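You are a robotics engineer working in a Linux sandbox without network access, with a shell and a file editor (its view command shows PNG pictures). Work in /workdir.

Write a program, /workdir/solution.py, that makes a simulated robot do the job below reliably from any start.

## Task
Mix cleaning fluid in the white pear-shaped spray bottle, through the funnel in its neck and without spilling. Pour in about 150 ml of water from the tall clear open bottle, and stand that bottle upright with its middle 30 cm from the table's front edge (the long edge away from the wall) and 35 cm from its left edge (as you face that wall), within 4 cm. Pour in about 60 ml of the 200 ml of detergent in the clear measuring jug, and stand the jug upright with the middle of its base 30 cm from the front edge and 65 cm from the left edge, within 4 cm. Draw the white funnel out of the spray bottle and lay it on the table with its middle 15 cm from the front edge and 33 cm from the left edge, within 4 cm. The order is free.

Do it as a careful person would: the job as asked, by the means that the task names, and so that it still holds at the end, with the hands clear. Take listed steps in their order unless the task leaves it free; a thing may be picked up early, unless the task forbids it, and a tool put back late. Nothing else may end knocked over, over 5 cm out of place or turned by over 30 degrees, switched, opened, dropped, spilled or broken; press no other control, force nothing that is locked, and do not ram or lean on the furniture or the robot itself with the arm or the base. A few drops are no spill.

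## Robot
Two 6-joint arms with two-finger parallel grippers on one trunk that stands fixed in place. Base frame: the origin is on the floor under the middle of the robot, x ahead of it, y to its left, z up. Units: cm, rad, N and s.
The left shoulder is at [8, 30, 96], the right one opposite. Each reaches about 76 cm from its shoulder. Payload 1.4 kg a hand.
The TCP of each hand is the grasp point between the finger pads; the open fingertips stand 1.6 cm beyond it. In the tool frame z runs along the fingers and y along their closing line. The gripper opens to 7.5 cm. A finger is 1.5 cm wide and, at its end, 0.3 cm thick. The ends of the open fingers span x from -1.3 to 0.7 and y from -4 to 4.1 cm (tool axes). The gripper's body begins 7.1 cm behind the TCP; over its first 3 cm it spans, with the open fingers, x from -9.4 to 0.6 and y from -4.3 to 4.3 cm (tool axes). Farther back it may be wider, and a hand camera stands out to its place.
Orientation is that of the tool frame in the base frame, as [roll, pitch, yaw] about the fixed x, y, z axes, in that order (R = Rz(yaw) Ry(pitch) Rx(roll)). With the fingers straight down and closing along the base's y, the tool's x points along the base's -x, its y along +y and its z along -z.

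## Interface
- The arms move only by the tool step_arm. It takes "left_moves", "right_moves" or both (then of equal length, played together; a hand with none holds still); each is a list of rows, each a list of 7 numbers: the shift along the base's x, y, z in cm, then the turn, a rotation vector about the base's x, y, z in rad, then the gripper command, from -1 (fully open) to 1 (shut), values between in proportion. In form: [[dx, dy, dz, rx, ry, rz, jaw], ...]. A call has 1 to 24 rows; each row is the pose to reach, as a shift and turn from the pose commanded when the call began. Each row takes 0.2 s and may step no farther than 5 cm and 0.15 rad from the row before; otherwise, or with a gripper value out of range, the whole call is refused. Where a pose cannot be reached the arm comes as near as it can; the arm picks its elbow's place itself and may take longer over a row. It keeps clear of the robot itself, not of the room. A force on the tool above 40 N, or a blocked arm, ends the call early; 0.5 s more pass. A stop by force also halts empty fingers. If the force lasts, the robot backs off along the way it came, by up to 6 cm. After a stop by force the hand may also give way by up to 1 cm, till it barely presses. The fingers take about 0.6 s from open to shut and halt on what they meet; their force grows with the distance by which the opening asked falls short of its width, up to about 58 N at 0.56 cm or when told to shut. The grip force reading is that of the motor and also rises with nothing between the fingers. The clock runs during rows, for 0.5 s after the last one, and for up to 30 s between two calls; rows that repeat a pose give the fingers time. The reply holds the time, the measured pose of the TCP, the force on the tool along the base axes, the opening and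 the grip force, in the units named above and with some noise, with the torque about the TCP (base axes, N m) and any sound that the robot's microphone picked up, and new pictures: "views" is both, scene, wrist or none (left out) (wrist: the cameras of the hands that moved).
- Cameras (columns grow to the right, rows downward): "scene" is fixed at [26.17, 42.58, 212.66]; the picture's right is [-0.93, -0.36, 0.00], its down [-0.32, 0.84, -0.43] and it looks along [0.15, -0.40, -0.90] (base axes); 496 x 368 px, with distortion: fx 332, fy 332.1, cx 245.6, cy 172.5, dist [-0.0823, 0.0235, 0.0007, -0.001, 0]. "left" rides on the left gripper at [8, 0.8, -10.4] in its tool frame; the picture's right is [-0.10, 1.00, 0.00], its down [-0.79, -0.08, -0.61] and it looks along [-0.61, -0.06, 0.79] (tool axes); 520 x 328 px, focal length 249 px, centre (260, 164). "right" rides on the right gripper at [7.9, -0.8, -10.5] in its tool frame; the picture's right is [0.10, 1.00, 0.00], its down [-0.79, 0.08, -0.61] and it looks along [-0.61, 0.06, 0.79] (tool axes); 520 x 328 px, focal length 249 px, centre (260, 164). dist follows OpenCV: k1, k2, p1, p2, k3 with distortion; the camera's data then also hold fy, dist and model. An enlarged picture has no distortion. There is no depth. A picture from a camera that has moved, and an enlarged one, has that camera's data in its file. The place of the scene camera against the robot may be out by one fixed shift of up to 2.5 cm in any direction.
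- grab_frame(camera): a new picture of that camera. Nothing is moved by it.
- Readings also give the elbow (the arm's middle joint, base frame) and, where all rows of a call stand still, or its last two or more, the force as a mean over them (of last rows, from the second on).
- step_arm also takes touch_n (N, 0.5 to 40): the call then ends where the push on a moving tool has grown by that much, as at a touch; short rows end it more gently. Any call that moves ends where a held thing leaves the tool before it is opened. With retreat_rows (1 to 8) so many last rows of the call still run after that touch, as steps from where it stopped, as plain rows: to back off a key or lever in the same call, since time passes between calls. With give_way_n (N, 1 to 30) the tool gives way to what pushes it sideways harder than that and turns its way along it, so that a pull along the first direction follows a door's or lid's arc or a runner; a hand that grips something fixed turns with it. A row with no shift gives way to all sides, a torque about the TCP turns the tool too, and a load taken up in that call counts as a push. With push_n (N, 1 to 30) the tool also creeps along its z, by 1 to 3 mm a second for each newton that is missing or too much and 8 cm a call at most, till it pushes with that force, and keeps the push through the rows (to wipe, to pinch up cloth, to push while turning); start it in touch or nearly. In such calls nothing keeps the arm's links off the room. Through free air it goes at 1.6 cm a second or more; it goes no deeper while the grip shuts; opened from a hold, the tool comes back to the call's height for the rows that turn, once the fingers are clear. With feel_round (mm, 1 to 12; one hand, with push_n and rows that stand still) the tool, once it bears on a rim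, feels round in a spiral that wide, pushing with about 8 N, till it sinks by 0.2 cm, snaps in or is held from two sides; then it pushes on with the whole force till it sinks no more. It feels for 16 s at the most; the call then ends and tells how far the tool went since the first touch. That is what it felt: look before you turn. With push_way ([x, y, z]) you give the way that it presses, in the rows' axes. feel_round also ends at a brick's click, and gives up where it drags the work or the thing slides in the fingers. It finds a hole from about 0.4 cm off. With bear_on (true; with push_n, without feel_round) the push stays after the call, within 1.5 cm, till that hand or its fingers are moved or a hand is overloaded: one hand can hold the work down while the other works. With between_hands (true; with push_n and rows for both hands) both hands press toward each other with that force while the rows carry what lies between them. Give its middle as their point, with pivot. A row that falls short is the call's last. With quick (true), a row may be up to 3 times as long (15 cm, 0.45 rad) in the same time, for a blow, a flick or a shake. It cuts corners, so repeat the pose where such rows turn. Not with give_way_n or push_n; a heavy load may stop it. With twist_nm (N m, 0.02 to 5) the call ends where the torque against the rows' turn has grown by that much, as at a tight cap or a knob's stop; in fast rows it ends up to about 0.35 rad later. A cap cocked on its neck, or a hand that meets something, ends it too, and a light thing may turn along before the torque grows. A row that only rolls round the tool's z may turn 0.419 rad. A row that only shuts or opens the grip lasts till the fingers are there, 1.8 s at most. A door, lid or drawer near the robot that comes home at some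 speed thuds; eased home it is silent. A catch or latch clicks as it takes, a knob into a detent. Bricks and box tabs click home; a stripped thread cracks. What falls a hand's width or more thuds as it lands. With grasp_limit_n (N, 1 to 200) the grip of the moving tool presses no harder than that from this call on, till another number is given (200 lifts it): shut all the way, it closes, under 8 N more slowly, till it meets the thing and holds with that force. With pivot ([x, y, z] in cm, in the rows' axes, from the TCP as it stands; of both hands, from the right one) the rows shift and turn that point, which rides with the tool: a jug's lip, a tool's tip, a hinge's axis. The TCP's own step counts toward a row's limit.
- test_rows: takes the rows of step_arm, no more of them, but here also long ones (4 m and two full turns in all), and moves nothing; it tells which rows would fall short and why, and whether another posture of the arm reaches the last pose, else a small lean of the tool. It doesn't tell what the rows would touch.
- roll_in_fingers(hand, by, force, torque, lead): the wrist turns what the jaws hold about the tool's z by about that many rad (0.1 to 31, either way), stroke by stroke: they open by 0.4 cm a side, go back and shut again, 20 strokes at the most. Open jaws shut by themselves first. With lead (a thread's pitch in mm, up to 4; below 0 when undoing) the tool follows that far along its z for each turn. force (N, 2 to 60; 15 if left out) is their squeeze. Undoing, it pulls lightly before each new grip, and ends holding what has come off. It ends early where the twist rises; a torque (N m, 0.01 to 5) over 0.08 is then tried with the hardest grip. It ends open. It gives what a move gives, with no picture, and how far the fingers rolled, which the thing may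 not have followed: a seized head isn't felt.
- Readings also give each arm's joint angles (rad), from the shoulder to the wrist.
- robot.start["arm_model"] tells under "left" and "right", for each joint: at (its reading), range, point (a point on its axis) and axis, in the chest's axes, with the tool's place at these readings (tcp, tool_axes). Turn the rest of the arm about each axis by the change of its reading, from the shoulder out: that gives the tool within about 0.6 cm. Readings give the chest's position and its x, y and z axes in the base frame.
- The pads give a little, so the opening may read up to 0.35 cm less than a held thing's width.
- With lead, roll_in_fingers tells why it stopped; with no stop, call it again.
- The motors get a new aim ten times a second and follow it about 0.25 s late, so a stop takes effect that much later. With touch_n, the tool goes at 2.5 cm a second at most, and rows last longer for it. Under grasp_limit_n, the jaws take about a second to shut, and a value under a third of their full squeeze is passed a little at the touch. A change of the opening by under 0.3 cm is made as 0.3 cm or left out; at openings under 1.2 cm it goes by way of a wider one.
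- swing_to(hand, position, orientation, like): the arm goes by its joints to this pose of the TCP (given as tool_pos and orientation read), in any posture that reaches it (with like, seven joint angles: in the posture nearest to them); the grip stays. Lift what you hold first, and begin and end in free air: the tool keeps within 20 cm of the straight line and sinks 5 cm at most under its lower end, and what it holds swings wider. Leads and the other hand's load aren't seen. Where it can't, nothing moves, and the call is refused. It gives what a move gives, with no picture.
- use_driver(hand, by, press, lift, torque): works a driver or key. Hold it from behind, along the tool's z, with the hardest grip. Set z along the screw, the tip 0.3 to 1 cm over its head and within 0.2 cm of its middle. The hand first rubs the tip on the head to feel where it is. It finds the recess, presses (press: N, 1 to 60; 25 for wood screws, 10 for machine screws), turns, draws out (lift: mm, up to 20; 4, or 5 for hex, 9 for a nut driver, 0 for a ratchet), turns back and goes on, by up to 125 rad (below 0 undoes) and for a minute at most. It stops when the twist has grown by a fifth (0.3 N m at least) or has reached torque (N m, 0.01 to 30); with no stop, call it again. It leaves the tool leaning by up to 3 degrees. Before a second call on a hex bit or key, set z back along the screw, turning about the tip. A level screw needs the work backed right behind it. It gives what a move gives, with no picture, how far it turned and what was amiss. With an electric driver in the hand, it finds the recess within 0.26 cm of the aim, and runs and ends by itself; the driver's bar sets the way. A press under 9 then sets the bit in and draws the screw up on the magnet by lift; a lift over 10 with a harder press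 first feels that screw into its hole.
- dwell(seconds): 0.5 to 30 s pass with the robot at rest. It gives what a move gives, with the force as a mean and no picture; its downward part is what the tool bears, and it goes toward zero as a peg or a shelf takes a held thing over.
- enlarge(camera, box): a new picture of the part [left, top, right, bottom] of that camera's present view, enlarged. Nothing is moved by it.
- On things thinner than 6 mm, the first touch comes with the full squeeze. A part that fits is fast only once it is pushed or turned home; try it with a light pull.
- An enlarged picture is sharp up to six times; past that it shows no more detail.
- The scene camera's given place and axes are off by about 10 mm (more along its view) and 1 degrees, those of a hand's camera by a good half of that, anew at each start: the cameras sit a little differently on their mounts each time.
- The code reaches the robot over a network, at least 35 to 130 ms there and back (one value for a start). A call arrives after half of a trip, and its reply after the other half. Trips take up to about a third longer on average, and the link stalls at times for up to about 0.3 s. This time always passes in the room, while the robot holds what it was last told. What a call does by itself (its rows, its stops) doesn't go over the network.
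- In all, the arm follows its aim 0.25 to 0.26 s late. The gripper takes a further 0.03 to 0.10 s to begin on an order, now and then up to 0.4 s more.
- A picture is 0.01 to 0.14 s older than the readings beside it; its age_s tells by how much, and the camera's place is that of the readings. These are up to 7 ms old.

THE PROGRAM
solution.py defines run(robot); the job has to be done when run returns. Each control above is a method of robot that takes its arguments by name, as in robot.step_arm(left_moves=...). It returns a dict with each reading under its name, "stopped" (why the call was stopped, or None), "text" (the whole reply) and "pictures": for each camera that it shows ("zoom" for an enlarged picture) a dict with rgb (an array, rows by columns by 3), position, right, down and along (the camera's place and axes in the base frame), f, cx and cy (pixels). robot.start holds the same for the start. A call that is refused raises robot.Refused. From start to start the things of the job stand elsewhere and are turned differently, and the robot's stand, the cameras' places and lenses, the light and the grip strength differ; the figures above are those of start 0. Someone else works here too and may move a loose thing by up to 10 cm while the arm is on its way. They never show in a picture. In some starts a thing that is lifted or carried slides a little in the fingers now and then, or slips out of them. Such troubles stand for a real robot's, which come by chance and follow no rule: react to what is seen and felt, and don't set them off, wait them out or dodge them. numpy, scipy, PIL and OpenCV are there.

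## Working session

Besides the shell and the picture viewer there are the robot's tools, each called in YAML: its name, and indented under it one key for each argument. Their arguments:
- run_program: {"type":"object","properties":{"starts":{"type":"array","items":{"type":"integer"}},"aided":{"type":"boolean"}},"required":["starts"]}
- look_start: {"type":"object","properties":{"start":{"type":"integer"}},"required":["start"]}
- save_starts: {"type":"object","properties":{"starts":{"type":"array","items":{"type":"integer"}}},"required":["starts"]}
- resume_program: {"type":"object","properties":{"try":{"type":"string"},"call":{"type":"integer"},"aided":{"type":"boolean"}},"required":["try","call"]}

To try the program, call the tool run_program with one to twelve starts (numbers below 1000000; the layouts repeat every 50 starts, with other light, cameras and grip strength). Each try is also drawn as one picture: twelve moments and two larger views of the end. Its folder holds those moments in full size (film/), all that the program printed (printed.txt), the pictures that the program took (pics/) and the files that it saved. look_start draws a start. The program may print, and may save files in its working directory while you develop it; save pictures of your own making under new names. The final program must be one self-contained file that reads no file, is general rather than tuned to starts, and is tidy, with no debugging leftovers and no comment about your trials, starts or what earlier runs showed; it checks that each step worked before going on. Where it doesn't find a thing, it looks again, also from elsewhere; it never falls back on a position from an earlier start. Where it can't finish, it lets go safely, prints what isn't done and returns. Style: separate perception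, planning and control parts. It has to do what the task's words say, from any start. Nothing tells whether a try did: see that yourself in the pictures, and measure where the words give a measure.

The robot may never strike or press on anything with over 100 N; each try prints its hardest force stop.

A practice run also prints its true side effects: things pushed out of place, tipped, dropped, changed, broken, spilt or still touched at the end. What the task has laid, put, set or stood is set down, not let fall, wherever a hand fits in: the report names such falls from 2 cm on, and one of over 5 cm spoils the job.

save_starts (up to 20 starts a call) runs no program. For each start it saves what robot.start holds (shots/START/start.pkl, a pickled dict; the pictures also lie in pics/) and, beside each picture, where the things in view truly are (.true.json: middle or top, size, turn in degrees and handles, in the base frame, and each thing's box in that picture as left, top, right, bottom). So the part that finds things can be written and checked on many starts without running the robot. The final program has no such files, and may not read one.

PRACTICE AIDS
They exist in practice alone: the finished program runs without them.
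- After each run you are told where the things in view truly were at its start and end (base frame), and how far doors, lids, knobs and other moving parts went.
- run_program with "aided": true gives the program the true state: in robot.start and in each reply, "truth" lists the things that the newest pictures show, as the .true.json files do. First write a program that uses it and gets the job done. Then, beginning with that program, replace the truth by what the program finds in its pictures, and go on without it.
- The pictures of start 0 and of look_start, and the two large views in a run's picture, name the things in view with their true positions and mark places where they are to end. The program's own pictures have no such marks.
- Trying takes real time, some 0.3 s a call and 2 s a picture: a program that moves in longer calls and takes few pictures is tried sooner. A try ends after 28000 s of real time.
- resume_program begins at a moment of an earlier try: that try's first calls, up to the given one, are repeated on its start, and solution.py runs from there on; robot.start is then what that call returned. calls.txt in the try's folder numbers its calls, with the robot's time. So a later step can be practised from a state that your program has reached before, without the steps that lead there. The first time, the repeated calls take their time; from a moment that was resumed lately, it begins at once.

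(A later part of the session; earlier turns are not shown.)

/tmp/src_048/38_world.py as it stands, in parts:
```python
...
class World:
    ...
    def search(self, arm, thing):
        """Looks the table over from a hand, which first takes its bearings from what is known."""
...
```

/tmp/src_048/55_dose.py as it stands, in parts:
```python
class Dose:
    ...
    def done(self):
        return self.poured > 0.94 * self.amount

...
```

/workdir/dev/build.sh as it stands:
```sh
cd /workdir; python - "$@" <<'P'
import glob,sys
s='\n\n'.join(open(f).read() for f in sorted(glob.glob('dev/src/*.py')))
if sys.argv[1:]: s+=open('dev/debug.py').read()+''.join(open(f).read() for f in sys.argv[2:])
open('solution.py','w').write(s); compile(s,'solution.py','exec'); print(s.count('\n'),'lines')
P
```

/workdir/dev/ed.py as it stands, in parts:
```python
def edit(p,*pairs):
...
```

```bash
cd /workdir; grep -E "DOSE|TROUBLE|HOLD|watch W|GAUGE W|stance|gauge yaws" runs/049_start78/debug.txt | cut -c1-150 | head -48; for d in 042_start157 042_start182 038_start126; do echo $d; cat runs/$d/printed.txt | tr '\n' ' '; echo;  grep -E "TROUBLE|HOLD|GAUGE W" runs/$d/debug.txt | cut -c1-100|grep -v "held F"; done
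```

```text
 42.0 stance [32. 18.] eye [ 39. -38. 119.]
 47.6 watch W #6 q0.64/0.64/0.19 in tool [0.8 1.4 0. ] [-0.1 -0.8  1. ] tilt 0.5/4 err [ 0.1 -0.3  0.6]
 53.4 watch W #8 q0.65/0.65/0.28 in tool [-0.5  1.  -0.1] [-0.2 -2.8  1.2] tilt 44.5/41 err [ 0.3 -0.2  0.5]
 59.2   gauge yaws [0, 20, 0, 0]
 61.5 GAUGE W #9 277.8 c0.89 expected 270
 61.5 watch W #10 q0.59/0.60/0.35 in tool [ 0.6  0.5 -0.2] [ 0.1  1.7 -0.4] tilt 1.2/5 err [0.9 0.3 0.4]
 66.6 watch W #12 q0.64/0.68/0.65 in tool [ 0.1 -0.1  0. ] [-0.1  0.2  0.5] tilt 44.4/43 err [1.  0.4 0.2]
 66.6 DOSE fill 277.8 c0.89
 87.5 watch W #14 q0.72/0.74/0.74 in tool [-0.   0.1 -0.1] [ 0.  -0.3 -0.1] tilt 46.7/45 err [0.9 0.2 0.3]
 93.3   gauge yaws [0, 20, 0, 0]
 96.5 GAUGE W #15 276.2 c0.83 expected 222
 96.5 watch W #16 q0.61/0.55/0.33 in tool [ 0.9  0.7 -0.1] [ 0.2  1.8 -0.8] tilt 2.9/3 err [0.8 0.4 0.4]
102.3 watch W #18 q0.67/0.67/0.66 in tool [ 0.2 -0.1 -0.1] [-0.1 -0.1  0.4] tilt 44.6/43 err [1.1 0.4 0.2]
102.3 DOSE aimed 79.7 tilt 79.6/79 err [0.7 0.7 0.2] left 276.2 c0.83 poured 1.6 lag 1.7
124.1 watch W #20 q0.67/0.70/0.70 in tool [-0.   0.3 -0. ] [ 0.  -0.2 -0. ] tilt 46.3/45 err [0.8 0.2 0.4]
129.9   gauge yaws [0, 20, 0, 0]
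133.1 GAUGE W #21 225.9 c0.90 expected 211
133.1 watch W #22 q0.71/0.67/0.24 in tool [ 1.2  0.6 -0.5] [ 0.  -1.4  0.2] tilt 5.1/7 err [1.2 0.2 0.6]
138.9 watch W #24 q0.59/0.61/0.04 in tool [ 0.6 -0.1 -1.1] [-0.1 -1.3  0.6] tilt 44.1/42 err [ 1.9 -0.2  0.1]
138.9 HOLD [-0.  -1.2  0.4] [0. 0. 0.] tilt 44.1/42 err [0.9 0.5 0.1]
138.9 TROUBLE the water bottle slid in the fingers
192.4 stance [-112.  -24.] eye [ 29. -19. 114.]
197.3 watch W #32 q0.75/0.79/0.80 in tool [0.1 0.  0.1] [ 0.1  0.7 -0.3] tilt 0.3/0 err [ 0.   0.4 -0. ]
202.1 watch W #34 q0.83/0.86/0.14 in tool [ 0.4 -0.3 -0.7] [ 0.1 -0.  -0.6] tilt 44.5/45 err [ 0.9 -0.2  0.1]
207.3   gauge yaws [0, -20, 0, 0]
211.5 GAUGE W #35 213.5 c0.88 expected 211
211.5 watch W #36 q0.76/0.77/0.15 in tool [0.2 0.2 1. ] [ 0.  -3.  -0.2] tilt 4.6/8 err [-0.6  0.8  0.2]
217.4 watch W #38 q0.84/0.86/0.86 in tool [ 0.  -0.1  0.1] [-0.  -0.1  0.1] tilt 44.4/45 err [ 0.2  0.3 -0. ]
217.4 DOSE fill 213.5 c0.88
238.3 watch W #40 q0.76/0.79/0.80 in tool [-0.1 -0.3  0.1] [-0.  -0.1  0.2] tilt 46.2/47 err [0.4 0.5 0. ]
244.2   gauge yaws [0, -20, 0, 0]
247.4 GAUGE W #41 180.5 c0.87 expected 178
247.4 watch W #42 q0.68/0.71/0.15 in tool [0.2 0.3 1.2] [ 0.  -3.2 -0.1] tilt 9.1/13 err [-0.9  0.9  0.2]
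253.3 watch W #44 q0.85/0.87/0.87 in tool [-0.  -0.   0.1] [-0.  -0.1  0. ] tilt 44.5/45 err [ 0.2  0.2 -0. ]
253.3 DOSE aimed 81.5 tilt 81.6/83 err [ 0.1  0.4 -0.4] left 180.5 c0.87 poured 97.3 lag -0.9
275.2 watch W #46 q0.76/0.80/0.80 in tool [-0.1 -0.3  0.1] [-0.  -0.1  0.1] tilt 46.3/47 err [0.4 0.4 0.1]
281.1   gauge yaws [0, -20, 0, 0]
284.5 GAUGE W #47 143.4 c0.97 expected 151
284.5 watch W #48 q0.70/0.70/0.11 in tool [0.2 0.4 1.4] [ 0.  -3.2 -0. ] tilt 12.4/16 err [-1.1  0.9  0.1]
290.4 watch W #50 q0.79/0.82/0.45 in tool [ 0.2  0.  -0.4] [ 0.  -1.2 -0.1] tilt 44.2/44 err [ 0.6 -0.2 -0. ]
290.4 DOSE aimed 83.2 tilt 83.0/85 err [ 0.1  0.4 -0.4] left 143.4 c0.97 poured 134.3 lag -1.3
311.6 watch W #52 q0.76/0.81/0.46 in tool [ 0.2 -0.3 -0.5] [ 0.  -1.3 -0.1] tilt 46.0/46 err [ 0.9 -0.1  0. ]
317.5   gauge yaws [0, -20, 0, 0]
321.5 GAUGE W #53 142.7 c0.95 expected 135
321.5 watch W #54 q0.57/0.68/0.16 in tool [0.5 0.4 0.9] [ 0.  -4.4 -0. ] tilt 13.5/18 err [-0.7  0.6  0.5]
327.6 watch W #56 q0.81/0.83/0.29 in tool [ 0.2  0.  -0.5] [ 0.  -1.3 -0.2] tilt 44.7/45 err [ 0.7 -0.2 -0.2]
327.6 DOSE aimed 83.6 tilt 83.4/84 err [ 0.6  0.1 -0.6] left 142.7 c0.95 poured 135.1 lag -0.9
349.4 watch W #58 q0.75/0.80/0.16 in tool [ 0.1 -0.2 -0.5] [-0.  -1.3  0. ] tilt 45.9/46 err [ 0.8 -0.1 -0.1]
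042_start157
Trying again, as the water bottle slid in the fingers. Poured about 142 ml of water. Poured about 59 ml of detergent. All done. 
 56.1 GAUGE W #9 269.5 c0.91 expected 270
 91.6 GAUGE W #15 267.6 c0.90 expected 213
126.8 GAUGE W #21 223.0 c0.90 expected 208
162.5 GAUGE W #27 144.9 c0.89 expected 152
197.6 GAUGE W #33 146.9 c0.90 expected 127
202.5 HOLD [ 0.  -1.2  0. ] [0. 0. 0.] 
202.5 TROUBLE the water bottle slid in the fingers
042_start182
Trying again, as the water bottle slid in the fingers. Trying again, as the water bottle slid in the fingers. Trying again, as the water bottle slid in the fingers. Poured about 144 ml of water. Poured about 57 ml of detergent. All done. 
 56.0 GAUGE W #8 261.5 c0.89 expected 270
 91.9 GAUGE W #14 250.5 c0.75 expected 198
128.6 GAUGE W #20 171.2 c0.81 expected 179
165.6 GAUGE W #26 121.3 c0.58 expected 129
165.6 TROUBLE the level in the water bottle does not show
169.9 GAUGE W #27 136.8 c0.91 expected 129
208.8 GAUGE W #33 113.2 c0.91 expected 118
215.0 HOLD [-0.  -1.3  0.3] [0. 0. 0.] 
215.0 TROUBLE the water bottle slid in the fingers
260.9 HOLD [ 0.  -0.   3.7] [0. 0. 0.] 
263.5 HOLD [-0.   0.1 -1.5] [0. 0. 0.] 
264.9 HOLD [-0.   0.1 -1.3] [0. 0. 0.] 
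269.7 TROUBLE the water bottle slid in the fingers
457.7 HOLD [-0.   0.   3.6] [0. 0. 0.] 
463.7 TROUBLE the water bottle slid in the fingers
038_start126
Trying again, as the water bottle slid in the fingers. Poured about 156 ml of water. Poured about 57 ml of detergent. All done. 
 50.7 GAUGE W #8 264.3 c0.90 expected 270
 82.3 GAUGE W #14 229.5 c0.82 expected 204
115.0 GAUGE W #20 150.7 c0.80 expected 147
148.7 GAUGE W #26 88.6 c0.94 expected 108
153.6 HOLD [-0.   0.8  0.4] [0. 0. 0.] 
153.6 TROUBLE the water bottle slid in the fingers
```

```bash
cd /workdir; grep -E "DOSE|GAUGE W" runs/049_start78/debug.txt | cut -c1-220; cat dev/src/55_dose.py
```

```text
 61.5 GAUGE W #9 277.8 c0.89 expected 270
 66.6 DOSE fill 277.8 c0.89
 96.5 GAUGE W #15 276.2 c0.83 expected 222
102.3 DOSE aimed 79.7 tilt 79.6/79 err [0.7 0.7 0.2] left 276.2 c0.83 poured 1.6 lag 1.7
133.1 GAUGE W #21 225.9 c0.90 expected 211
211.5 GAUGE W #35 213.5 c0.88 expected 211
217.4 DOSE fill 213.5 c0.88
247.4 GAUGE W #41 180.5 c0.87 expected 178
253.3 DOSE aimed 81.5 tilt 81.6/83 err [ 0.1  0.4 -0.4] left 180.5 c0.87 poured 97.3 lag -0.9
284.5 GAUGE W #47 143.4 c0.97 expected 151
290.4 DOSE aimed 83.2 tilt 83.0/85 err [ 0.1  0.4 -0.4] left 143.4 c0.97 poured 134.3 lag -1.3
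321.5 GAUGE W #53 142.7 c0.95 expected 135
327.6 DOSE aimed 83.6 tilt 83.4/84 err [ 0.6  0.1 -0.6] left 142.7 c0.95 poured 135.1 lag -0.9
359.2 GAUGE W #59 142.9 c0.95 expected 134
365.5 DOSE aimed 83.9 tilt 83.8/85 err [ 0.6  0.  -0.6] left 142.9 c0.95 poured 134.9 lag -0.5
397.0 GAUGE W #65 106.2 c0.97 expected 137
403.0 DOSE aimed 84.3 tilt 84.0/86 err [ 1.1 -0.2 -0.9] left 106.2 c0.97 poured 171.5 lag -2.0
541.0 DOSE fill 209.3 c0.97
551.1 DOSE aimed 70.2 tilt 84.0/86 err [ 1.1 -0.2 -0.9] left 200.5 c0.97 poured 8.9 lag 0.6
561.5 DOSE aimed 72.3 tilt 84.0/86 err [ 1.1 -0.2 -0.9] left 190.5 c0.97 poured 18.9 lag 1.9
573.3 DOSE aimed 74.3 tilt 84.0/86 err [ 1.1 -0.2 -0.9] left 170.0 c0.98 poured 39.3 lag 1.5
585.2 DOSE aimed 74.4 tilt 84.0/86 err [ 1.1 -0.2 -0.9] left 159.0 c0.98 poured 50.3 lag 1.9
597.1 DOSE aimed 74.5 tilt 84.0/86 err [ 1.1 -0.2 -0.9] left 152.0 c0.98 poured 57.3 lag 2.1
class Dose:
    """How much is to be poured from a vessel, and how far to tip it for the next part of that.

    A small dose is poured in dips: so briefly that only a share of what stands over the lip runs out.
    """

    def __init__(self, vessel, name, amount):
        self.vessel, self.name, self.amount = vessel, name, amount
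        self.in_dips = amount < 100
        self.share = 0.36 if self.in_dips else 1.0
        self.volume = vessel.usual_fill     # what the vessel holds now
        self.fill = None                    # what it was first seen to hold
        self.lag = 0.0                      # how much farther it has to be tipped than its shape says
        self.flowed = False
        self.last_pour = None               # the tilt of a pour that is not yet measured, and the volume before it

    @property
    def poured(self):
        return 0.0 if self.fill is None else self.fill - self.volume

    @property
    def kept(self):
        """What is to stay in the vessel."""
        return self.volume + self.poured - self.amount

    @property
    def done(self):
        return self.poured > 0.94 * self.amount

    @property
    def brink(self):
        """The tilt at which it begins to run."""
        return self._tilt_for(self.volume, 0) + self.lag

    @property
    def next_tilt(self):
        missing = self.amount - self.poured
        part = missing * (0.4 if not self.flowed else 0.65 if missing > 0.25 * self.amount else 0.8)
        return self._tilt_for(self.volume, np.clip(part, 0.08 * self.amount, 18 if self.in_dips else 70)) + self.lag

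    def _tilt_for(self, volume, part):
        """The tilt at which, by the vessel's shape, a pour takes this part from this volume."""
        return self.vessel.tilt_keeping(volume - part / self.share)

    def left_at(self, tilt):
        """What is reckoned to be left after a pour at this tilt."""
        return self.volume - self.share * max(self.volume - self.vessel.capacity(max(tilt - self.lag, 0)), 0)

    def begin(self):
        """Forgets what was learnt with another grip or stance."""
        self.lag, self.flowed, self.last_pour = -1 * DEG, False, None

    def note_pour(self, tilt):
        self.last_pour, self.volume = (tilt, self.volume), self.left_at(tilt)

    def note_level(self, volume):
        """Takes a measured volume, and learns from it how the last pour went."""
        if self.last_pour:
            tilt, before = self.last_pour
            lag, ran = tilt - self._tilt_for(before, max(before - volume, 0)), before - volume > 0.05 * self.amount
            if abs(lag) > 7 * DEG or volume > before + 0.25 * self.amount:
                raise Trouble(f"the level in the {self.vessel.name} does not go with how far it was tipped")
            self.lag, self.flowed = lag if ran else max(lag, self.lag), self.flowed or ran
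        self.volume, self.last_pour = volume, None
        if self.fill is None:
            self.fill = volume
```

```bash
cd /workdir; cat dev/src/80_job.py
```

```text
# ----------------------------------------------------------------------------------------------
# The job
# ----------------------------------------------------------------------------------------------

GOALS = {BOTTLE: (30, 35), JUG: (30, 65), FUNNEL: (15, 33)}     # from the table's front and left edges
NEAR_ENOUGH = 3.2
TRIES = 9


class Job:
    """The steps in their order, each tried again from what is seen until it has worked."""

    def __init__(self, robot):
        self.hands = Hands(Link(robot))
        self.world = self.hands.world
        self.doses = {BOTTLE: Dose(BOTTLE, "water", 150), JUG: Dose(JUG, "detergent", 60)}
        self.origins = {}       # where each thing was last taken from
        self.placed = set()     # the things that were seen at their goals

    def goal(self, thing):
        front, left = GOALS[thing]
        return apply(self.world.table, (front, -left, 0))

    def undone(self):
        return ([f"pouring the {dose.name}" for dose in self.doses.values() if not dose.done]
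                + [f"putting the {thing.name} in its place" for thing in GOALS if thing not in self.placed])

    def due(self):
        """The things that there is something to do with now."""
        vessels = [vessel for vessel, dose in self.doses.items() if not dose.done or vessel not in self.placed]
        poured = all(dose.done for dose in self.doses.values())
        return vessels + [FUNNEL] * (poured and FUNNEL not in self.placed)

    def carry_out(self):
        self.hands.get_ready()
        for thing in self.world.survey([SPRAYER, JUG, BOTTLE]):
            self.hands.locate(thing)
        failures = dict.fromkeys(GOALS, 0)
        while self.due():
            thing = min(self.due(), key=lambda each: failures[each] // 2)
            if failures[thing] >= TRIES or any(arm.held for arm in self.hands.arms):
                raise Trouble(f"the {thing.name} could not be dealt with")
            try:
                self.serve(thing)
            except Trouble as trouble:
                print(f"Trying again, as {trouble}.")
                failures[thing] += 1
                self.free_hands()
                self.world.look_afresh(JUG)     # it may have spun as it was let go
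            if not self.due():
                self.free_hands()
                for each in GOALS:
                    self.check_place(each)

    def serve(self, thing):
        """Does what is left to do with one thing."""
        to_pour = thing in self.doses and not self.doses[thing].done
        if not to_pour and thing in self.world.places and self.check_place(thing):
            return
        self.placed.discard(thing)
        arm = self.fetch_funnel() if thing is FUNNEL else self.fetch_vessel(thing)
        if to_pour:
            despite_moves(lambda: Pour(self.hands, arm, self.doses[thing]).run())
        despite_moves(lambda: self.hands.put(arm, self.goal(thing)))
        self.hands.park(arm)
        if not self.check_place(thing):
            raise Trouble(f"the {thing.name} is off its place")

    def check_place(self, thing):
        self.placed.discard(thing)
        self.hands.locate(thing)
        middle = apply(self.world.places[thing], FUNNEL_MIDDLE if thing is FUNNEL else thing.middle)
        if np.linalg.norm((middle - self.goal(thing))[:2]) < NEAR_ENOUGH:
            self.placed.add(thing)
        return thing in self.placed

    def fetch_vessel(self, vessel):
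        """Lifts the vessel with a grip fit for pouring, after turning it where that is needed; returns the arm."""
        hands, dose = self.hands, self.doses[vessel]
        for _ in range(4):
            hands.locate(vessel)
            choice = plan_vessel(self.world, vessel, None if dose.done else dose.kept, self.goal(vessel))
            self.origins[vessel] = hands.take(vessel, choice)[:3, 3]
            hands.lift(choice.arm, dose.volume)
            if choice.target is None:
                return choice.arm
            hands.leave(choice.arm, choice.target)
        raise Trouble(f"the {vessel.name} does not come round")

    def fetch_funnel(self):
        """Draws the funnel out of the spray bottle, or lifts it from the table; returns the arm."""
        hands, world = self.hands, self.world
        if SPRAYER not in world.places and world.refresh(SPRAYER, world.places[BARE_SPRAYER]):
            del world.places[BARE_SPRAYER]
        if SPRAYER in world.places:
            hands.locate(SPRAYER)
            choice = cheapest(draw_choices(world, self.goal(FUNNEL)), "draw the funnel")
            hands.draw_out(choice.arm, hands.take(FUNNEL, choice, SPRAYER), choice.target)
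        else:
            hands.locate(FUNNEL)
            choice = cheapest(pick_up_choices(world, self.goal(FUNNEL)), "pick the funnel up")
            self.origins[FUNNEL] = apply(hands.take(FUNNEL, choice), FUNNEL_MIDDLE)
            hands.lift(choice.arm)
        return choice.arm

    def free_hands(self):
        """Empties the hands and parks the arms."""
        for arm in sorted(self.hands.arms, key=lambda each: each.held is not None):
            for step in (self.put_away, self.hands.back_off, self.hands.park):
                with suppress(Trouble):
                    step(arm)

    def put_away(self, arm):
        """Puts down what a hand holds: where it came from, at its goal or wherever there is room.

        An arm that is stopped on the way is not sent on; it puts the thing on the nearest part of the table.
        """
        if arm.held:
            spares = apply(self.world.table, lattice([12, 22], np.arange(-15, -90, -15), [0]))
            spots = [self.origins.get(arm.held, self.goal(arm.held)), self.goal(arm.held), *spares]
            for limit, spot in product((TOO_RISKY, np.inf), spots):
                try:
                    return self.hands.put(arm, spot, limit)
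                except Trouble as trouble:
                    if isinstance(trouble, Stopped) or not arm.held:
                        break
        if arm.held:
            front, left, _ = apply(inverse(self.world.table), arm.held_place[:3, 3])
            self.hands.put(arm, apply(self.world.table, (max(front, 9), min(left, -9), 0)), np.inf)


def despite_moves(step):
    """Does a step, and does it anew when a thing is found to have moved."""
    for _ in range(3):
        with suppress(Moved):
            return step()
    return step()


def run(robot):
    job = Job(robot)
    try:
        job.carry_out()
    except Trouble as trouble:
        print(f"Giving up, as {trouble}.")
        job.free_hands()
    for dose in job.doses.values():
        print(f"Poured about {dose.poured:.0f} ml of {dose.name}.")
    print("Not done: " + ", ".join(job.undone()) + "." if job.undone() else "All done.")
```

```bash
cd /workdir; sed -n '/^class Pour/,$p' dev/src/70_handling.py
```

```text
class Pour:
    """Tips the vessel in one hand over the funnel, a part of the dose at a time, while the other hand watches."""

    FLOW_TIME = 6.0

    def __init__(self, hands, arm, dose):
        self.hands, self.world, self.dose = hands, hands.world, dose
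        self.arm, self.watcher, self.vessel = arm, hands.other(arm), arm.held
        self.stance = None
        self.tilt = 0.0
        self.seen = None    # the vessel's pose as the watcher last saw it

    def run(self):
        hands, world, arm, dose = self.hands, self.world, self.arm, self.dose
        hands.park(self.watcher)
        if SPRAYER not in world.check_still():      # the arm hides its place, which it may have left
            world.look_around(SPRAYER)
        self.stance, cost = plan_pour(world, arm, self.vessel, arm.grip_with(arm.hold), dose.kept)
        if not cost < 2 * TOO_RISKY:
            raise Trouble(f"there is no room to pour from the {self.vessel.name}")
        hands.travel(arm, self._hand_at(0.0))
        hands.travel(self.watcher, plan_watch(world, self.watcher, arm, self.stance, dose.volume, dose.kept))
        bias = arm.bias
        try:
            self._pour_dose()
        finally:
            if arm.firm:
                self._tip(0.0, 0.6)
            arm.bias = bias
        hands.park(self.watcher)

    def _pour_dose(self):
        dose = self.dose
        dose.begin()
        self.world.sight(self.watcher, SPRAYER, enlarged=True)
        self._raise()
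        self._line_up()
        if self.vessel is JUG:      # dry runs, so that the first level is read in the same pose as the later ones
            for look in (self._line_up, self._look):
                self._trickle(dose.brink - 12 * DEG)
                look()
        dose.note_level(self._measure(dose.volume, 0.3 * dose.amount))
        for _ in range(12):
            if dose.done:
                return
            dose.note_pour(self._trickle(dose.next_tilt))
            self._look()
            dose.note_level(self._measure(dose.volume, 0.25 * dose.amount))
        raise Trouble(f"too little runs out of the {self.vessel.name}")

    def _hand_at(self, tilts):
        return pour_poses(self.world.places[SPRAYER], self.vessel, self.stance, tilts) @ self.arm.hold

    def _tip(self, tilt, pace, **options):
        """Tips the vessel to this tilt, allowing for the weight that runs out."""
        tilts = np.linspace(self.tilt, tilt, 10)
        loads = [self.arm.burden(self.dose.left_at(max(each, self.tilt)), each) for each in tilts]
        self.arm.move(self._hand_at(tilts), pace, loads, **options)
        self.tilt = tilt

    def _raise(self):
        """Tips the upright vessel to where it is watched, unless it has slid down in the fingers."""
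        drop = 0.0
        with suppress(Trouble):
            seen, changed = self.world.watch(self.watcher, self.arm, 2 * DEG, 3.0)
            drop = changed * (self.arm.held_place - seen)[2, 3]
        self.hands.check_drop(self.arm, drop)
        self._tip(WATCH_TILT, 0.6)

    def _watch(self, play):
        """Checks that the funnel is where it was, and returns how far the vessel has clearly shifted, in tool axes."""
        arm = self.arm
        self.world.check_seen(self.watcher, SPRAYER)
        seen, changed = self.world.watch(self.watcher, arm, play)
        self.seen = self.world.look_for_turn(self.watcher, arm, seen)
        change = difference(inverse(arm.pose) @ self.seen @ arm.hold, np.eye(4))
        if abs(change[4]) > MOST_TURN:
            arm.note_slide(self.seen)
            raise Trouble(f"the {self.vessel.name} turned in the fingers")
        return changed * change[:3]

    def _line_up(self):
        """Finds how the vessel stands to the funnel. What is amiss is laid to the arm, unless it is a long slide."""
        arm = self.arm
        self._watch((3 if self.vessel is JUG else 1.2) * DEG)
        slide = (inverse(arm.held_place) @ self.seen)[2, 3]
        if slide < -MOST_SLIDE:
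            arm.note_slide(arm.held_place @ shift(z=slide))
            raise Trouble(f"the {self.vessel.name} slid in the fingers")
        arm.bias = difference(self.seen @ arm.hold, arm.reading)

    def _look(self):
        """Checks that the vessel lies in the fingers as it did."""
        along, _, deep = self._watch(1.5 * DEG)
        if np.hypot(along, deep / 2) > (1.0 if self.vessel is JUG else 0.65):
            self.arm.note_slide(self.seen)
            raise Trouble(f"the {self.vessel.name} slid in the fingers")

    def _measure(self, expected, doubt):
        """The detergent shows to the watcher; water only to a camera that looks up at its surface from near by."""
        if self.vessel is JUG:
            return self.world.gauge(self.watcher, JUG, self.seen, expected, doubt)
        self._tip(0.0, 0.6)
        volume = self._measure_water(expected, doubt)
        self._raise()
        self._look()
        return volume

    def _measure_water(self, expected, doubt):
        for pose in plan_gauges(self.world, self.arm, self._hand_at(0.0), expected):
            self.arm.move(pose, 0.5)
            self.arm.wait(1.0)
            self.arm.camera.look(self.arm.opening)
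            with suppress(Trouble):
                return self.world.gauge(self.arm, BOTTLE, self.arm.held_place, expected, doubt)
        raise Trouble(f"the level in the {self.vessel.name} does not show")

    def _trickle(self, aim):
        """Lets run out what will at about this tilt; returns the tilt at which it did."""
        arm = self.arm
        try:
            self._tip(min(self.dose.brink - 5 * DEG, aim - 10 * DEG), 0.5)
            arm.settle()
            if self.dose.in_dips:
                self._tip(aim, 0.3, trimmed=True, pause=3)
                return aim
            self._tip(aim - 1.5 * DEG, 0.15, trimmed=True)
            self._tip(self.tilt + np.clip(aim - tilt_of(arm.held_place), 0, 3 * DEG), 0.12, trimmed=True)
            arm.wait(self.FLOW_TIME)
            return tilt_of(arm.held_place)
        finally:
            if arm.held:
                self.tilt = tilt_of(arm.aim @ inverse(arm.hold))
                self._tip(WATCH_TILT, 0.5, trimmed=True)
```

```bash
cd /workdir; cat > /tmp/tops.py <<'E'
import glob,re
rows=[]
for f in sorted(glob.glob('runs/0[3-4]*_start*/debug.txt')):
    seq=[]; water=False
    for l in open(f):
        if 'GAUGE W' in l: water=True; continue
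        m=re.search(r'DOSE aimed ([\d.]+) tilt ([\d.]+).*left ([\d.]+) c[\d.]+ poured ([-\d.]+) lag ([-\d.]+)',l)
        if m and water: seq.append('%.1f:%.0f'%(float(m[1]),float(m[4])))
        m=re.search(r'DOSE fill ([\d.]+)',l)
        if m and water: seq.append('|F%.0f'%float(m[1]))
        if 'DOSE' in l: water=False
    if seq: print(f.split('/')[1].replace('_start','_'),' '.join(seq))
E
python /tmp/tops.py
```

```text
032_21 |F265 80.3:56 83.3:123 84.9:147
032_28 |F280 79.6:18 |F252 |F247 |F237
032_29 |F260 80.6:62 83.5:112 84.2:134 84.8:136 85.0:140 85.4:140 85.6:140 86.2:140 86.6:150
032_33 |F258 80.7:40 84.0:98 85.6:126 87.0:166
032_34 |F269 80.1:55 82.6:107 83.7:116 85.2:142
032_35 |F267 80.2:31 83.6:102 85.0:137 85.7:152
033_28 |F279 79.7:16 82.9:104 84.5:129 84.9:154
033_36 |F266 80.3:18 83.7:95 85.6:132 86.3:149
033_37 |F271 80.1:40 83.1:125 84.5:157
033_38 |F266 80.3:37 83.4:99 84.7:121 |F204
033_39 |F268 80.2:21 83.8:90 85.6:139 86.2:159
034_51 |F268 80.2:57
034_54 |F262 80.5:49
034_57 |F269 80.2:14
034_60 |F267 80.3:29
034_63 |F267 80.2:0
034_66 |F259 80.6:35
035_54 |F266 80.3:23
035_69 |F266 80.3:7
035_72 |F276 79.8:3
037_100 |F262
037_102 |F264
037_103 |F269
037_105 |F265
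037_106 |F274
037_108 |F267
037_109 |F266
037_111 |F268
037_112 |F262
037_114 |F265
037_115 |F268
037_117 |F264
038_104 |F267
038_109 |F265
038_118 |F262
038_120 |F270
038_123 |F264
038_124 |F263
038_125 |F265
038_126 |F264 |F202
038_127 |F259
038_130 |F265
038_61 |F268 |F204 |F211
038_78 |F275 |F137
042_151 |F270
042_157 |F270 |F202
042_160 |F267
042_163 |F269
042_166 |F259
042_169 |F270
042_171 |F267
042_172 |F264
042_179 |F262
042_181 |F268
042_182 |F262 |F195
042_78 |F273
045_166 |F204 |F262 |F146
045_200 |F262
045_201 |F273
045_207 |F267
045_213 |F267
045_222 |F263
045_223 |F263
045_228 |F278
045_232 |F262
045_235 |F270
045_236 |F264
045_239 |F265
046_204 |F265 |F193 |F236 81.2:61
046_215 |F272 80.0:30
046_228 |F280 |F247 |F185 |F168 82.8:117
049_78 |F278 79.7:2 |F214 81.5:97 83.2:134 83.6:135 83.9:135 84.3:172
```

```bash
cd /workdir; grep -E "DOSE|GAUGE" runs/045_start200/debug.txt | cut -c1-200 | head -30; grep -E "DOSE|GAUGE" runs/037_start100/debug.txt | cut -c1-200 | head -12
```

```text
 55.5 GAUGE W #9 261.7 c0.92 expected 270
 60.0 DOSE fill 261.7 c0.92
 91.4 GAUGE W #15 222.7 c0.90 expected 199
 96.0 DOSE aimed 80.5 80.6083810410868 left 222.7 c0.90 poured 39.0 lag 0.1
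125.4 GAUGE W #21 152.6 c0.94 expected 152
130.8 DOSE aimed 83.9 83.9258544133855 left 152.6 c0.94 poured 109.1 lag 0.1
161.6 GAUGE W #27 120.0 c0.92 expected 125
166.6 DOSE aimed 85.2 85.22816260694326 left 120.0 c0.92 poured 141.7 lag -0.1
248.1 GAUGE J #44 203.6 c0.98 expected 200
248.1 DOSE fill 203.6 c0.98
261.5 GAUGE J #46 191.3 c0.97 expected 185
261.5 DOSE aimed 70.5 70.53211678249032 left 191.3 c0.97 poured 12.2 lag -0.0
273.4 GAUGE J #48 173.3 c0.95 expected 173
273.4 DOSE aimed 72.3 72.31135332346764 left 173.3 c0.95 poured 30.3 lag -0.0
285.4 GAUGE J #50 155.8 c0.97 expected 155
285.4 DOSE aimed 73.5 73.50639509466852 left 155.8 c0.97 poured 47.8 lag 0.1
295.1 GAUGE J #52 148.1 c0.97 expected 146
295.1 DOSE aimed 73.2 73.24627038607612 left 148.1 c0.97 poured 55.5 lag 0.5
304.5 GAUGE J #54 143.9 c0.97 expected 143
304.5 DOSE aimed 73.2 73.22185028392875 left 143.9 c0.97 poured 59.6 lag 0.6
 49.3 GAUGE W #8 262.0 c0.92 expected 270
 53.5 DOSE fill 262.0 c0.92
 80.5 GAUGE W #14 231.7 c0.90 expected 204
 85.0 DOSE aimed 80.5 80.4038905865241 left 231.7 c0.90 poured 30.3 lag 0.3
113.0 GAUGE W #20 147.5 c0.93 expected 154
117.6 DOSE aimed 83.7 84.04466698159368 left 147.5 c0.93 poured 114.4 lag 0.0
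145.4 GAUGE W #26 111.7 c0.94 expected 114
150.1 DOSE aimed 85.4 85.65894107787506 left 111.7 c0.94 poured 150.3 lag -0.1
204.9 GAUGE J #38 201.6 c0.98 expected 200
204.9 DOSE fill 201.6 c0.98
217.6 GAUGE J #40 183.0 c0.97 expected 184
217.6 DOSE aimed 70.7 70.65105700654372 left 183.0 c0.97 poured 18.7 lag -1.1
```

```bash
cd /workdir; sed -i 's/DOSE aimed (\[\\d.\]+) tilt (\[\\d.\]+)/DOSE aimed ([\\d.]+) (?:tilt )?([\\d.]+)/' /tmp/tops.py; python /tmp/tops.py | grep -v -E "^03[45]"
```

```text
032_21 |F265 80.3:56 83.3:123 84.9:147
032_28 |F280 79.6:18 |F252 |F247 |F237
032_29 |F260 80.6:62 83.5:112 84.2:134 84.8:136 85.0:140 85.4:140 85.6:140 86.2:140 86.6:150
032_33 |F258 80.7:40 84.0:98 85.6:126 87.0:166
032_34 |F269 80.1:55 82.6:107 83.7:116 85.2:142
032_35 |F267 80.2:31 83.6:102 85.0:137 85.7:152
033_28 |F279 79.7:16 82.9:104 84.5:129 84.9:154
033_36 |F266 80.3:18 83.7:95 85.6:132 86.3:149
033_37 |F271 80.1:40 83.1:125 84.5:157
033_38 |F266 80.3:37 83.4:99 84.7:121 |F204
033_39 |F268 80.2:21 83.8:90 85.6:139 86.2:159
037_100 |F262 80.5:30 83.7:114 85.4:150
037_102 |F264 80.4:43 83.9:121 85.1:146
037_103 |F269 80.1:30 83.6:107 85.0:144
037_105 |F265 80.3:45 83.8:114 85.2:152
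037_106 |F274 79.9:27 83.2:97 84.7:150
037_108 |F267 80.2:22 83.4:88 85.4:127 86.3:153
037_109 |F266 80.3:30 83.4:105 85.0:137 85.5:145
037_111 |F268 80.2:15 84.0:96 85.9:137 86.3:152
037_112 |F262 80.5:50 83.6:113 85.2:152
037_114 |F265 80.3:30 83.6:108 84.8:142
037_115 |F268 80.2:50 83.0:102 84.5:130 85.2:156
037_117 |F264 80.4:32 83.3:101 84.6:130 85.2:150
038_104 |F267 80.2:40 83.9:122 85.5:157
038_109 |F265 80.3:37 83.4:102 84.6:150
038_118 |F262 80.5:44 84.1:127 85.2:154
038_120 |F270 80.1:39 83.6:118 84.8:144
038_123 |F264 80.4:9 83.9:72 86.2:98 87.7:133 88.4:144
038_124 |F263 80.4:20 84.0:101 85.7:150
038_125 |F265 80.3:29 83.6:92 85.2:131 86.0:152
038_126 |F264 80.4:35 83.7:114 |F202
038_127 |F259 80.6:13 84.1:94 86.1:148
038_130 |F265 80.4:37 83.8:110 84.8:133 85.7:146
038_61 |F268 |F204 |F211 81.8:63 83.7:103 85.4:145
038_78 |F275 79.9:-3 82.7:22 86.0:110 |F137 84.1:144
042_151 |F270 80.1:54 83.4:117 84.7:146
042_157 |F270 80.1:2 82.9:46 86.0:125 |F202
042_160 |F267 80.2:39 83.3:120 84.9:159
042_163 |F269 80.1:1 82.9:62 85.6:123 86.7:140 87.2:160
042_166 |F259 80.6:25 84.2:100 85.9:139 87.0:153
042_169 |F270 80.1:39 83.3:118 84.6:152
042_171 |F267 80.2:57 83.2:75 85.4:128 85.9:151
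042_172 |F264 80.4:36 83.8:109 85.3:141
042_179 |F262 80.5:52 83.2:123 84.3:151
042_181 |F268 80.2:44 83.4:122 85.1:161
042_182 |F262 80.5:11 84.0:90 85.9:125 |F195
042_78 |F273 80.0:2 83.2:60 86.2:134 86.9:134 87.1:150
045_166 |F204 |F262 80.5:39 84.2:102 |F146 83.8:115 84.5:115 85.4:135 86.2:139 86.6:159
045_200 |F262 80.5:39 83.9:109 85.2:142
045_201 |F273 80.0:33 83.3:103 84.8:130 85.3:151
045_207 |F267 80.2:2 83.0:65 85.4:126 86.4:143
045_213 |F267 80.3:48 83.4:125 84.3:144
045_222 |F263 80.4:3 83.4:70 86.0:131 87.1:146
045_223 |F263 80.4:6 83.3:56 85.9:134 86.6:149
045_228 |F278 79.7:38 83.0:94 84.8:133 85.4:155
045_232 |F262 80.5:8 83.9:87 85.9:139 86.7:150
045_235 |F270 80.1:30 83.5:102 84.9:143
045_236 |F264 80.4:40 83.7:111 84.8:140 85.4:153
045_239 |F265 80.3:-4 82.9:53 85.8:134 86.7:144
046_204 |F265 |F193 |F236 81.2:61
046_215 |F272 80.0:30
046_228 |F280 |F247 |F185 |F168 82.8:117
049_78 |F278 79.7:2 |F214 81.5:97 83.2:134 83.6:135 83.9:135 84.3:172
```

```bash
cd /workdir/dev; python - <<'E'
from ed import edit
edit('55_dose.py',('''    def done(self):
        return self.poured > 0.94 * self.amount
''','''    def done(self):
        """Whether the dose is out, with no pour left unmeasured."""
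        return self.poured > 0.94 * self.amount and not self.last_pour
'''))
E
sed -n '/^def plan_watch/,/^def /p' src/50_planning.py; cd ..; bash dev/build.sh dev
```

```text
def plan_watch(world, watcher, arm, stance, volume, kept):
    """A pose from which the free hand's camera sees the spray bottle and the liquid in the vessel over it."""
    vessel, sprayer = arm.held, world.places[SPRAYER]
    way = pour_poses(sprayer, vessel, stance, np.r_[WATCH_TILT, pour_tilts(vessel, kept)[::3]])
    swept = [arm.balls(pose @ arm.hold) for pose in way]
    space = Space(world, watcher, FULL_OPENING)
    space.obstacles = np.concatenate([space.obstacles, *swept, *place_balls(way, vessel.balls)]) + [0, 0, 0, 2]
    surface = apply(way[0], vessel.filled(volume, way[0, 2, :3])[-2000::100])
    marks = surface if vessel is JUG else apply(way[0], lattice([-2, 2], [-2, 2], [0, 3, 20, 23]))
    sights = [(marks, 10, [vessel]), (apply(way[0], vessel.balls[:, :3]), 10, [vessel]),
              (apply(sprayer, lattice([-3, 3], [-3, 3], np.linspace(0, SPRAYER_TOP, 6))), 8, [SPRAYER])]
    target = (apply(way[0], vessel.middle) + apply(sprayer, SPRAYER.middle)) / 2
    eyes = lattice(range(14, 48, 5), target[1] + SIDES[watcher.side] * np.arange(0, 50, 5), range(104, 120, 5))
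    rays = unit(target - eyes)
    rolls, leads = lattice(span(90, 30), [16, 22, 30]).T * DEG
    aimed = tool_pose(eyes, bearing(rays), -np.arcsin(rays[:, 2]))[:, None]
    poses = aimed @ turn(z=rolls) @ turn(y=leads) @ make_pose(-watcher.camera.mount[:3, 3])
    costs = space.risk(poses) + space.blindness(poses)
    costs += ((4 if vessel is JUG else 1.5) * (rays @ heading(stance[0])) ** 2
              + 0.005 * (eyes[:, 2] - surface[0, 2]) ** 2
              + 0.004 * (np.linalg.norm(target - eyes, axis=1) - 36) ** 2)[:, None]
    for points, weight, but in sights:
        blockers = np.r_[swept[0], world.balls(arm, watcher, *but)] + [0, 0, 0, 0.6]
        seen = watcher.camera.covers(apply(inverse(poses), points)) & in_sight(eyes, points, blockers)[:, None]
        costs += weight * (1 - seen.mean(2))
    if not np.isfinite(costs.min()):
        raise Trouble(f"the {watcher.side} hand has no place to watch from")
    return poses.reshape(-1, 4, 4)[costs.argmin()]


def in_sight(eyes, points, balls):
2429 lines
```

run_program:
  starts: [157,182]

```text
start 157: the program ran to its end; ended at 504 s after 518 calls; force stops 0; side effects: none; picture: runs/050_start157/film.png
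truly, at the start (base frame, cm): water bottle middle [54.2, 15.6, 103.4], turned -175.0 degrees; spray bottle middle [57.0, -3.7, 100.2], turned -98.0 degrees; brown table top [74.5, -15.0, 92.0], turned -90.0 degrees; measuring jug middle [52.6, -32.2, 99.2], turned 88.0 degrees; funnel middle [57.1, -2.8, 109.4], turned -98.0 degrees; spray head middle [65.3, -42.0, 93.5], turned to -0.0 degrees (shut 0.0, open 360.0)
truly, at the end (base frame, cm): water bottle middle [64.4, 9.0, 103.4], turned 171.0 degrees; spray bottle middle [57.0, -3.7, 100.2], turned -97.0 degrees; brown table top [74.5, -15.0, 92.0], turned -90.0 degrees; measuring jug middle [63.0, -19.9, 99.2], turned 126.0 degrees; funnel middle [48.8, 10.3, 94.1], turned -33.0 degrees; spray head middle [65.3, -42.0, 93.5], turned to -0.0 degrees (shut 0.0, open 360.0); spray head collar middle [68.1, -39.6, 93.8], turned 130.0 degrees
truly, parts that move: spray head turns from 0 (shut) to 360 (open) degrees: -0 at the start, -0 to -0 on the way, -0 at the end; spray head trigger turns from 0 (shut) to 20 (open) degrees: -0 at the start, -0 to -0 on the way, -0 at the end; spray nozzle turns from 0 (shut) to 180 (open) degrees: 90 at the start, 90 to 90 on the way, 90 at the end; dip tube turns from 0 (shut) to 60 (open) degrees: 0 at the start, 0 to 0 on the way, 0 at the end; dip tube turns from 0 (shut) to 60 (open) degrees: 0 at the start, 0 to 0 on the way, 0 at the end; dip tube turns from 0 (shut) to 60 (open) degrees: -0.6 at the start, -0.6 to -0.6 on the way, -0.6 at the end
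Trying again, as the water bottle slid in the fingers.
Poured about 147 ml of water.
Poured about 59 ml of detergent.
All done.

start 182: the program ran to its end; ended at 428 s after 333 calls; force stops 0; side effects: none; picture: runs/050_start182/film.png
truly, at the start (base frame, cm): water bottle middle [54.7, 25.1, 103.4], turned -96.0 degrees; spray bottle middle [56.8, -1.5, 100.2], turned -93.0 degrees; brown table top [74.5, -15.0, 92.0], turned -90.0 degrees; measuring jug middle [49.3, -24.8, 99.2], turned 88.0 degrees; funnel middle [56.9, -0.6, 109.4], turned -93.0 degrees; spray head middle [65.3, -42.0, 93.5], turned to -0.0 degrees (shut 0.0, open 360.0); spray nozzle middle [67.7, -46.2, 93.0], turned to 90.0 degrees (shut 0.0, open 180.0)
truly, at the end (base frame, cm): water bottle middle [63.0, 11.1, 103.4], turned -147.0 degrees; spray bottle middle [56.8, -1.5, 100.2], turned -93.0 degrees; brown table top [74.5, -15.0, 92.0], turned -90.0 degrees; measuring jug middle [62.3, -19.5, 99.2], turned 146.0 degrees; funnel middle [50.4, 11.8, 94.2], turned -90.0 degrees; spray head middle [65.3, -42.0, 93.5], turned to -0.0 degrees (shut 0.0, open 360.0); spray head collar middle [68.1, -39.6, 93.8], turned 130.0 degrees; spray nozzle middle [67.7, -46.2, 93.0], turned to 90.0 degrees (shut 0.0, open 180.0); spray head trigger middle [69.6, -43.3, 93.4], turned to -0.0 degrees (shut 0.0, open 20.0)
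truly, parts that move: spray head turns from 0 (shut) to 360 (open) degrees: -0 at the start, -0 to -0 on the way, -0 at the end; spray nozzle turns from 0 (shut) to 180 (open) degrees: 90 at the start, 90 to 90 on the way, 90 at the end; spray head trigger turns from 0 (shut) to 20 (open) degrees: -0 at the start, -0 to -0 on the way, -0 at the end; dip tube turns from 0 (shut) to 60 (open) degrees: -0 at the start, -0 to -0 on the way, -0 at the end; dip tube turns from 0 (shut) to 60 (open) degrees: 0 at the start, 0 to 0 on the way, 0 at the end; dip tube turns from 0 (shut) to 60 (open) degrees: -0.6 at the start, -0.6 to -0.6 on the way, -0.6 at the end; dip tube turns from 0 (shut) to 60 (open) degrees: -0 at the start, -0 to -0 on the way, -0 at the end
Poured about 154 ml of water.
Poured about 57 ml of detergent.
All done.
```

```bash
cd /workdir; python /tmp/tops.py | grep ^050; grep -E "DOSE|GAUGE W|Trouble|TROUBLE" runs/050_start157/debug.txt | cut -c1-160 | head -30; bash dev/build.sh; cp solution.py /tmp/solution_051.py; rm -rf /tmp/src_051; cp -r dev/src /tmp/src_051; diff /tmp/solution_048.py solution.py
```

```text
 57.5 GAUGE W #9 268.4 c0.91 expected 270
 61.9 DOSE fill 268.4 c0.91
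 95.8 GAUGE W #15 246.1 c0.86 expected 211
101.6 DOSE aimed 80.2 80.06487876145897 left 246.1 c0.86 poured 22.3 lag 0.7
132.9 GAUGE W #21 173.9 c0.89 expected 177
138.7 DOSE aimed 83.4 83.36995810611013 left 173.9 c0.89 poured 94.5 lag 0.6
170.0 GAUGE W #27 133.8 c0.93 expected 136
175.8 DOSE aimed 85.1 85.16132565263169 left 133.8 c0.93 poured 134.6 lag 0.5
208.3 GAUGE W #33 120.9 c0.95 expected 125
214.1 TROUBLE the water bottle slid in the fingers
288.8 GAUGE W #47 121.5 c0.93 expected 125
293.9 DOSE fill 121.5 c0.93
381.5 DOSE fill 201.1 c0.98
392.1 DOSE aimed 70.7 70.68313052681435 left 187.7 c0.97 poured 13.5 lag -0.2
401.8 DOSE aimed 72.3 72.340978202967 left 173.7 c0.97 poured 27.4 lag 0.5
413.8 DOSE aimed 74.0 74.01168324936334 left 154.4 c0.97 poured 46.7 lag 0.3
423.2 DOSE aimed 73.7 73.69678138004663 left 147.6 c0.97 poured 53.5 lag 1.0
434.6 DOSE aimed 73.8 73.84131351516425 left 142.1 c0.97 poured 59.0 lag 0.9
2271 lines
1529c1529,1530
<         return self.poured > 0.94 * self.amount
---
>         """Whether the dose is out, with no pour left unmeasured."""
>         return self.poured > 0.94 * self.amount and not self.last_pour
```

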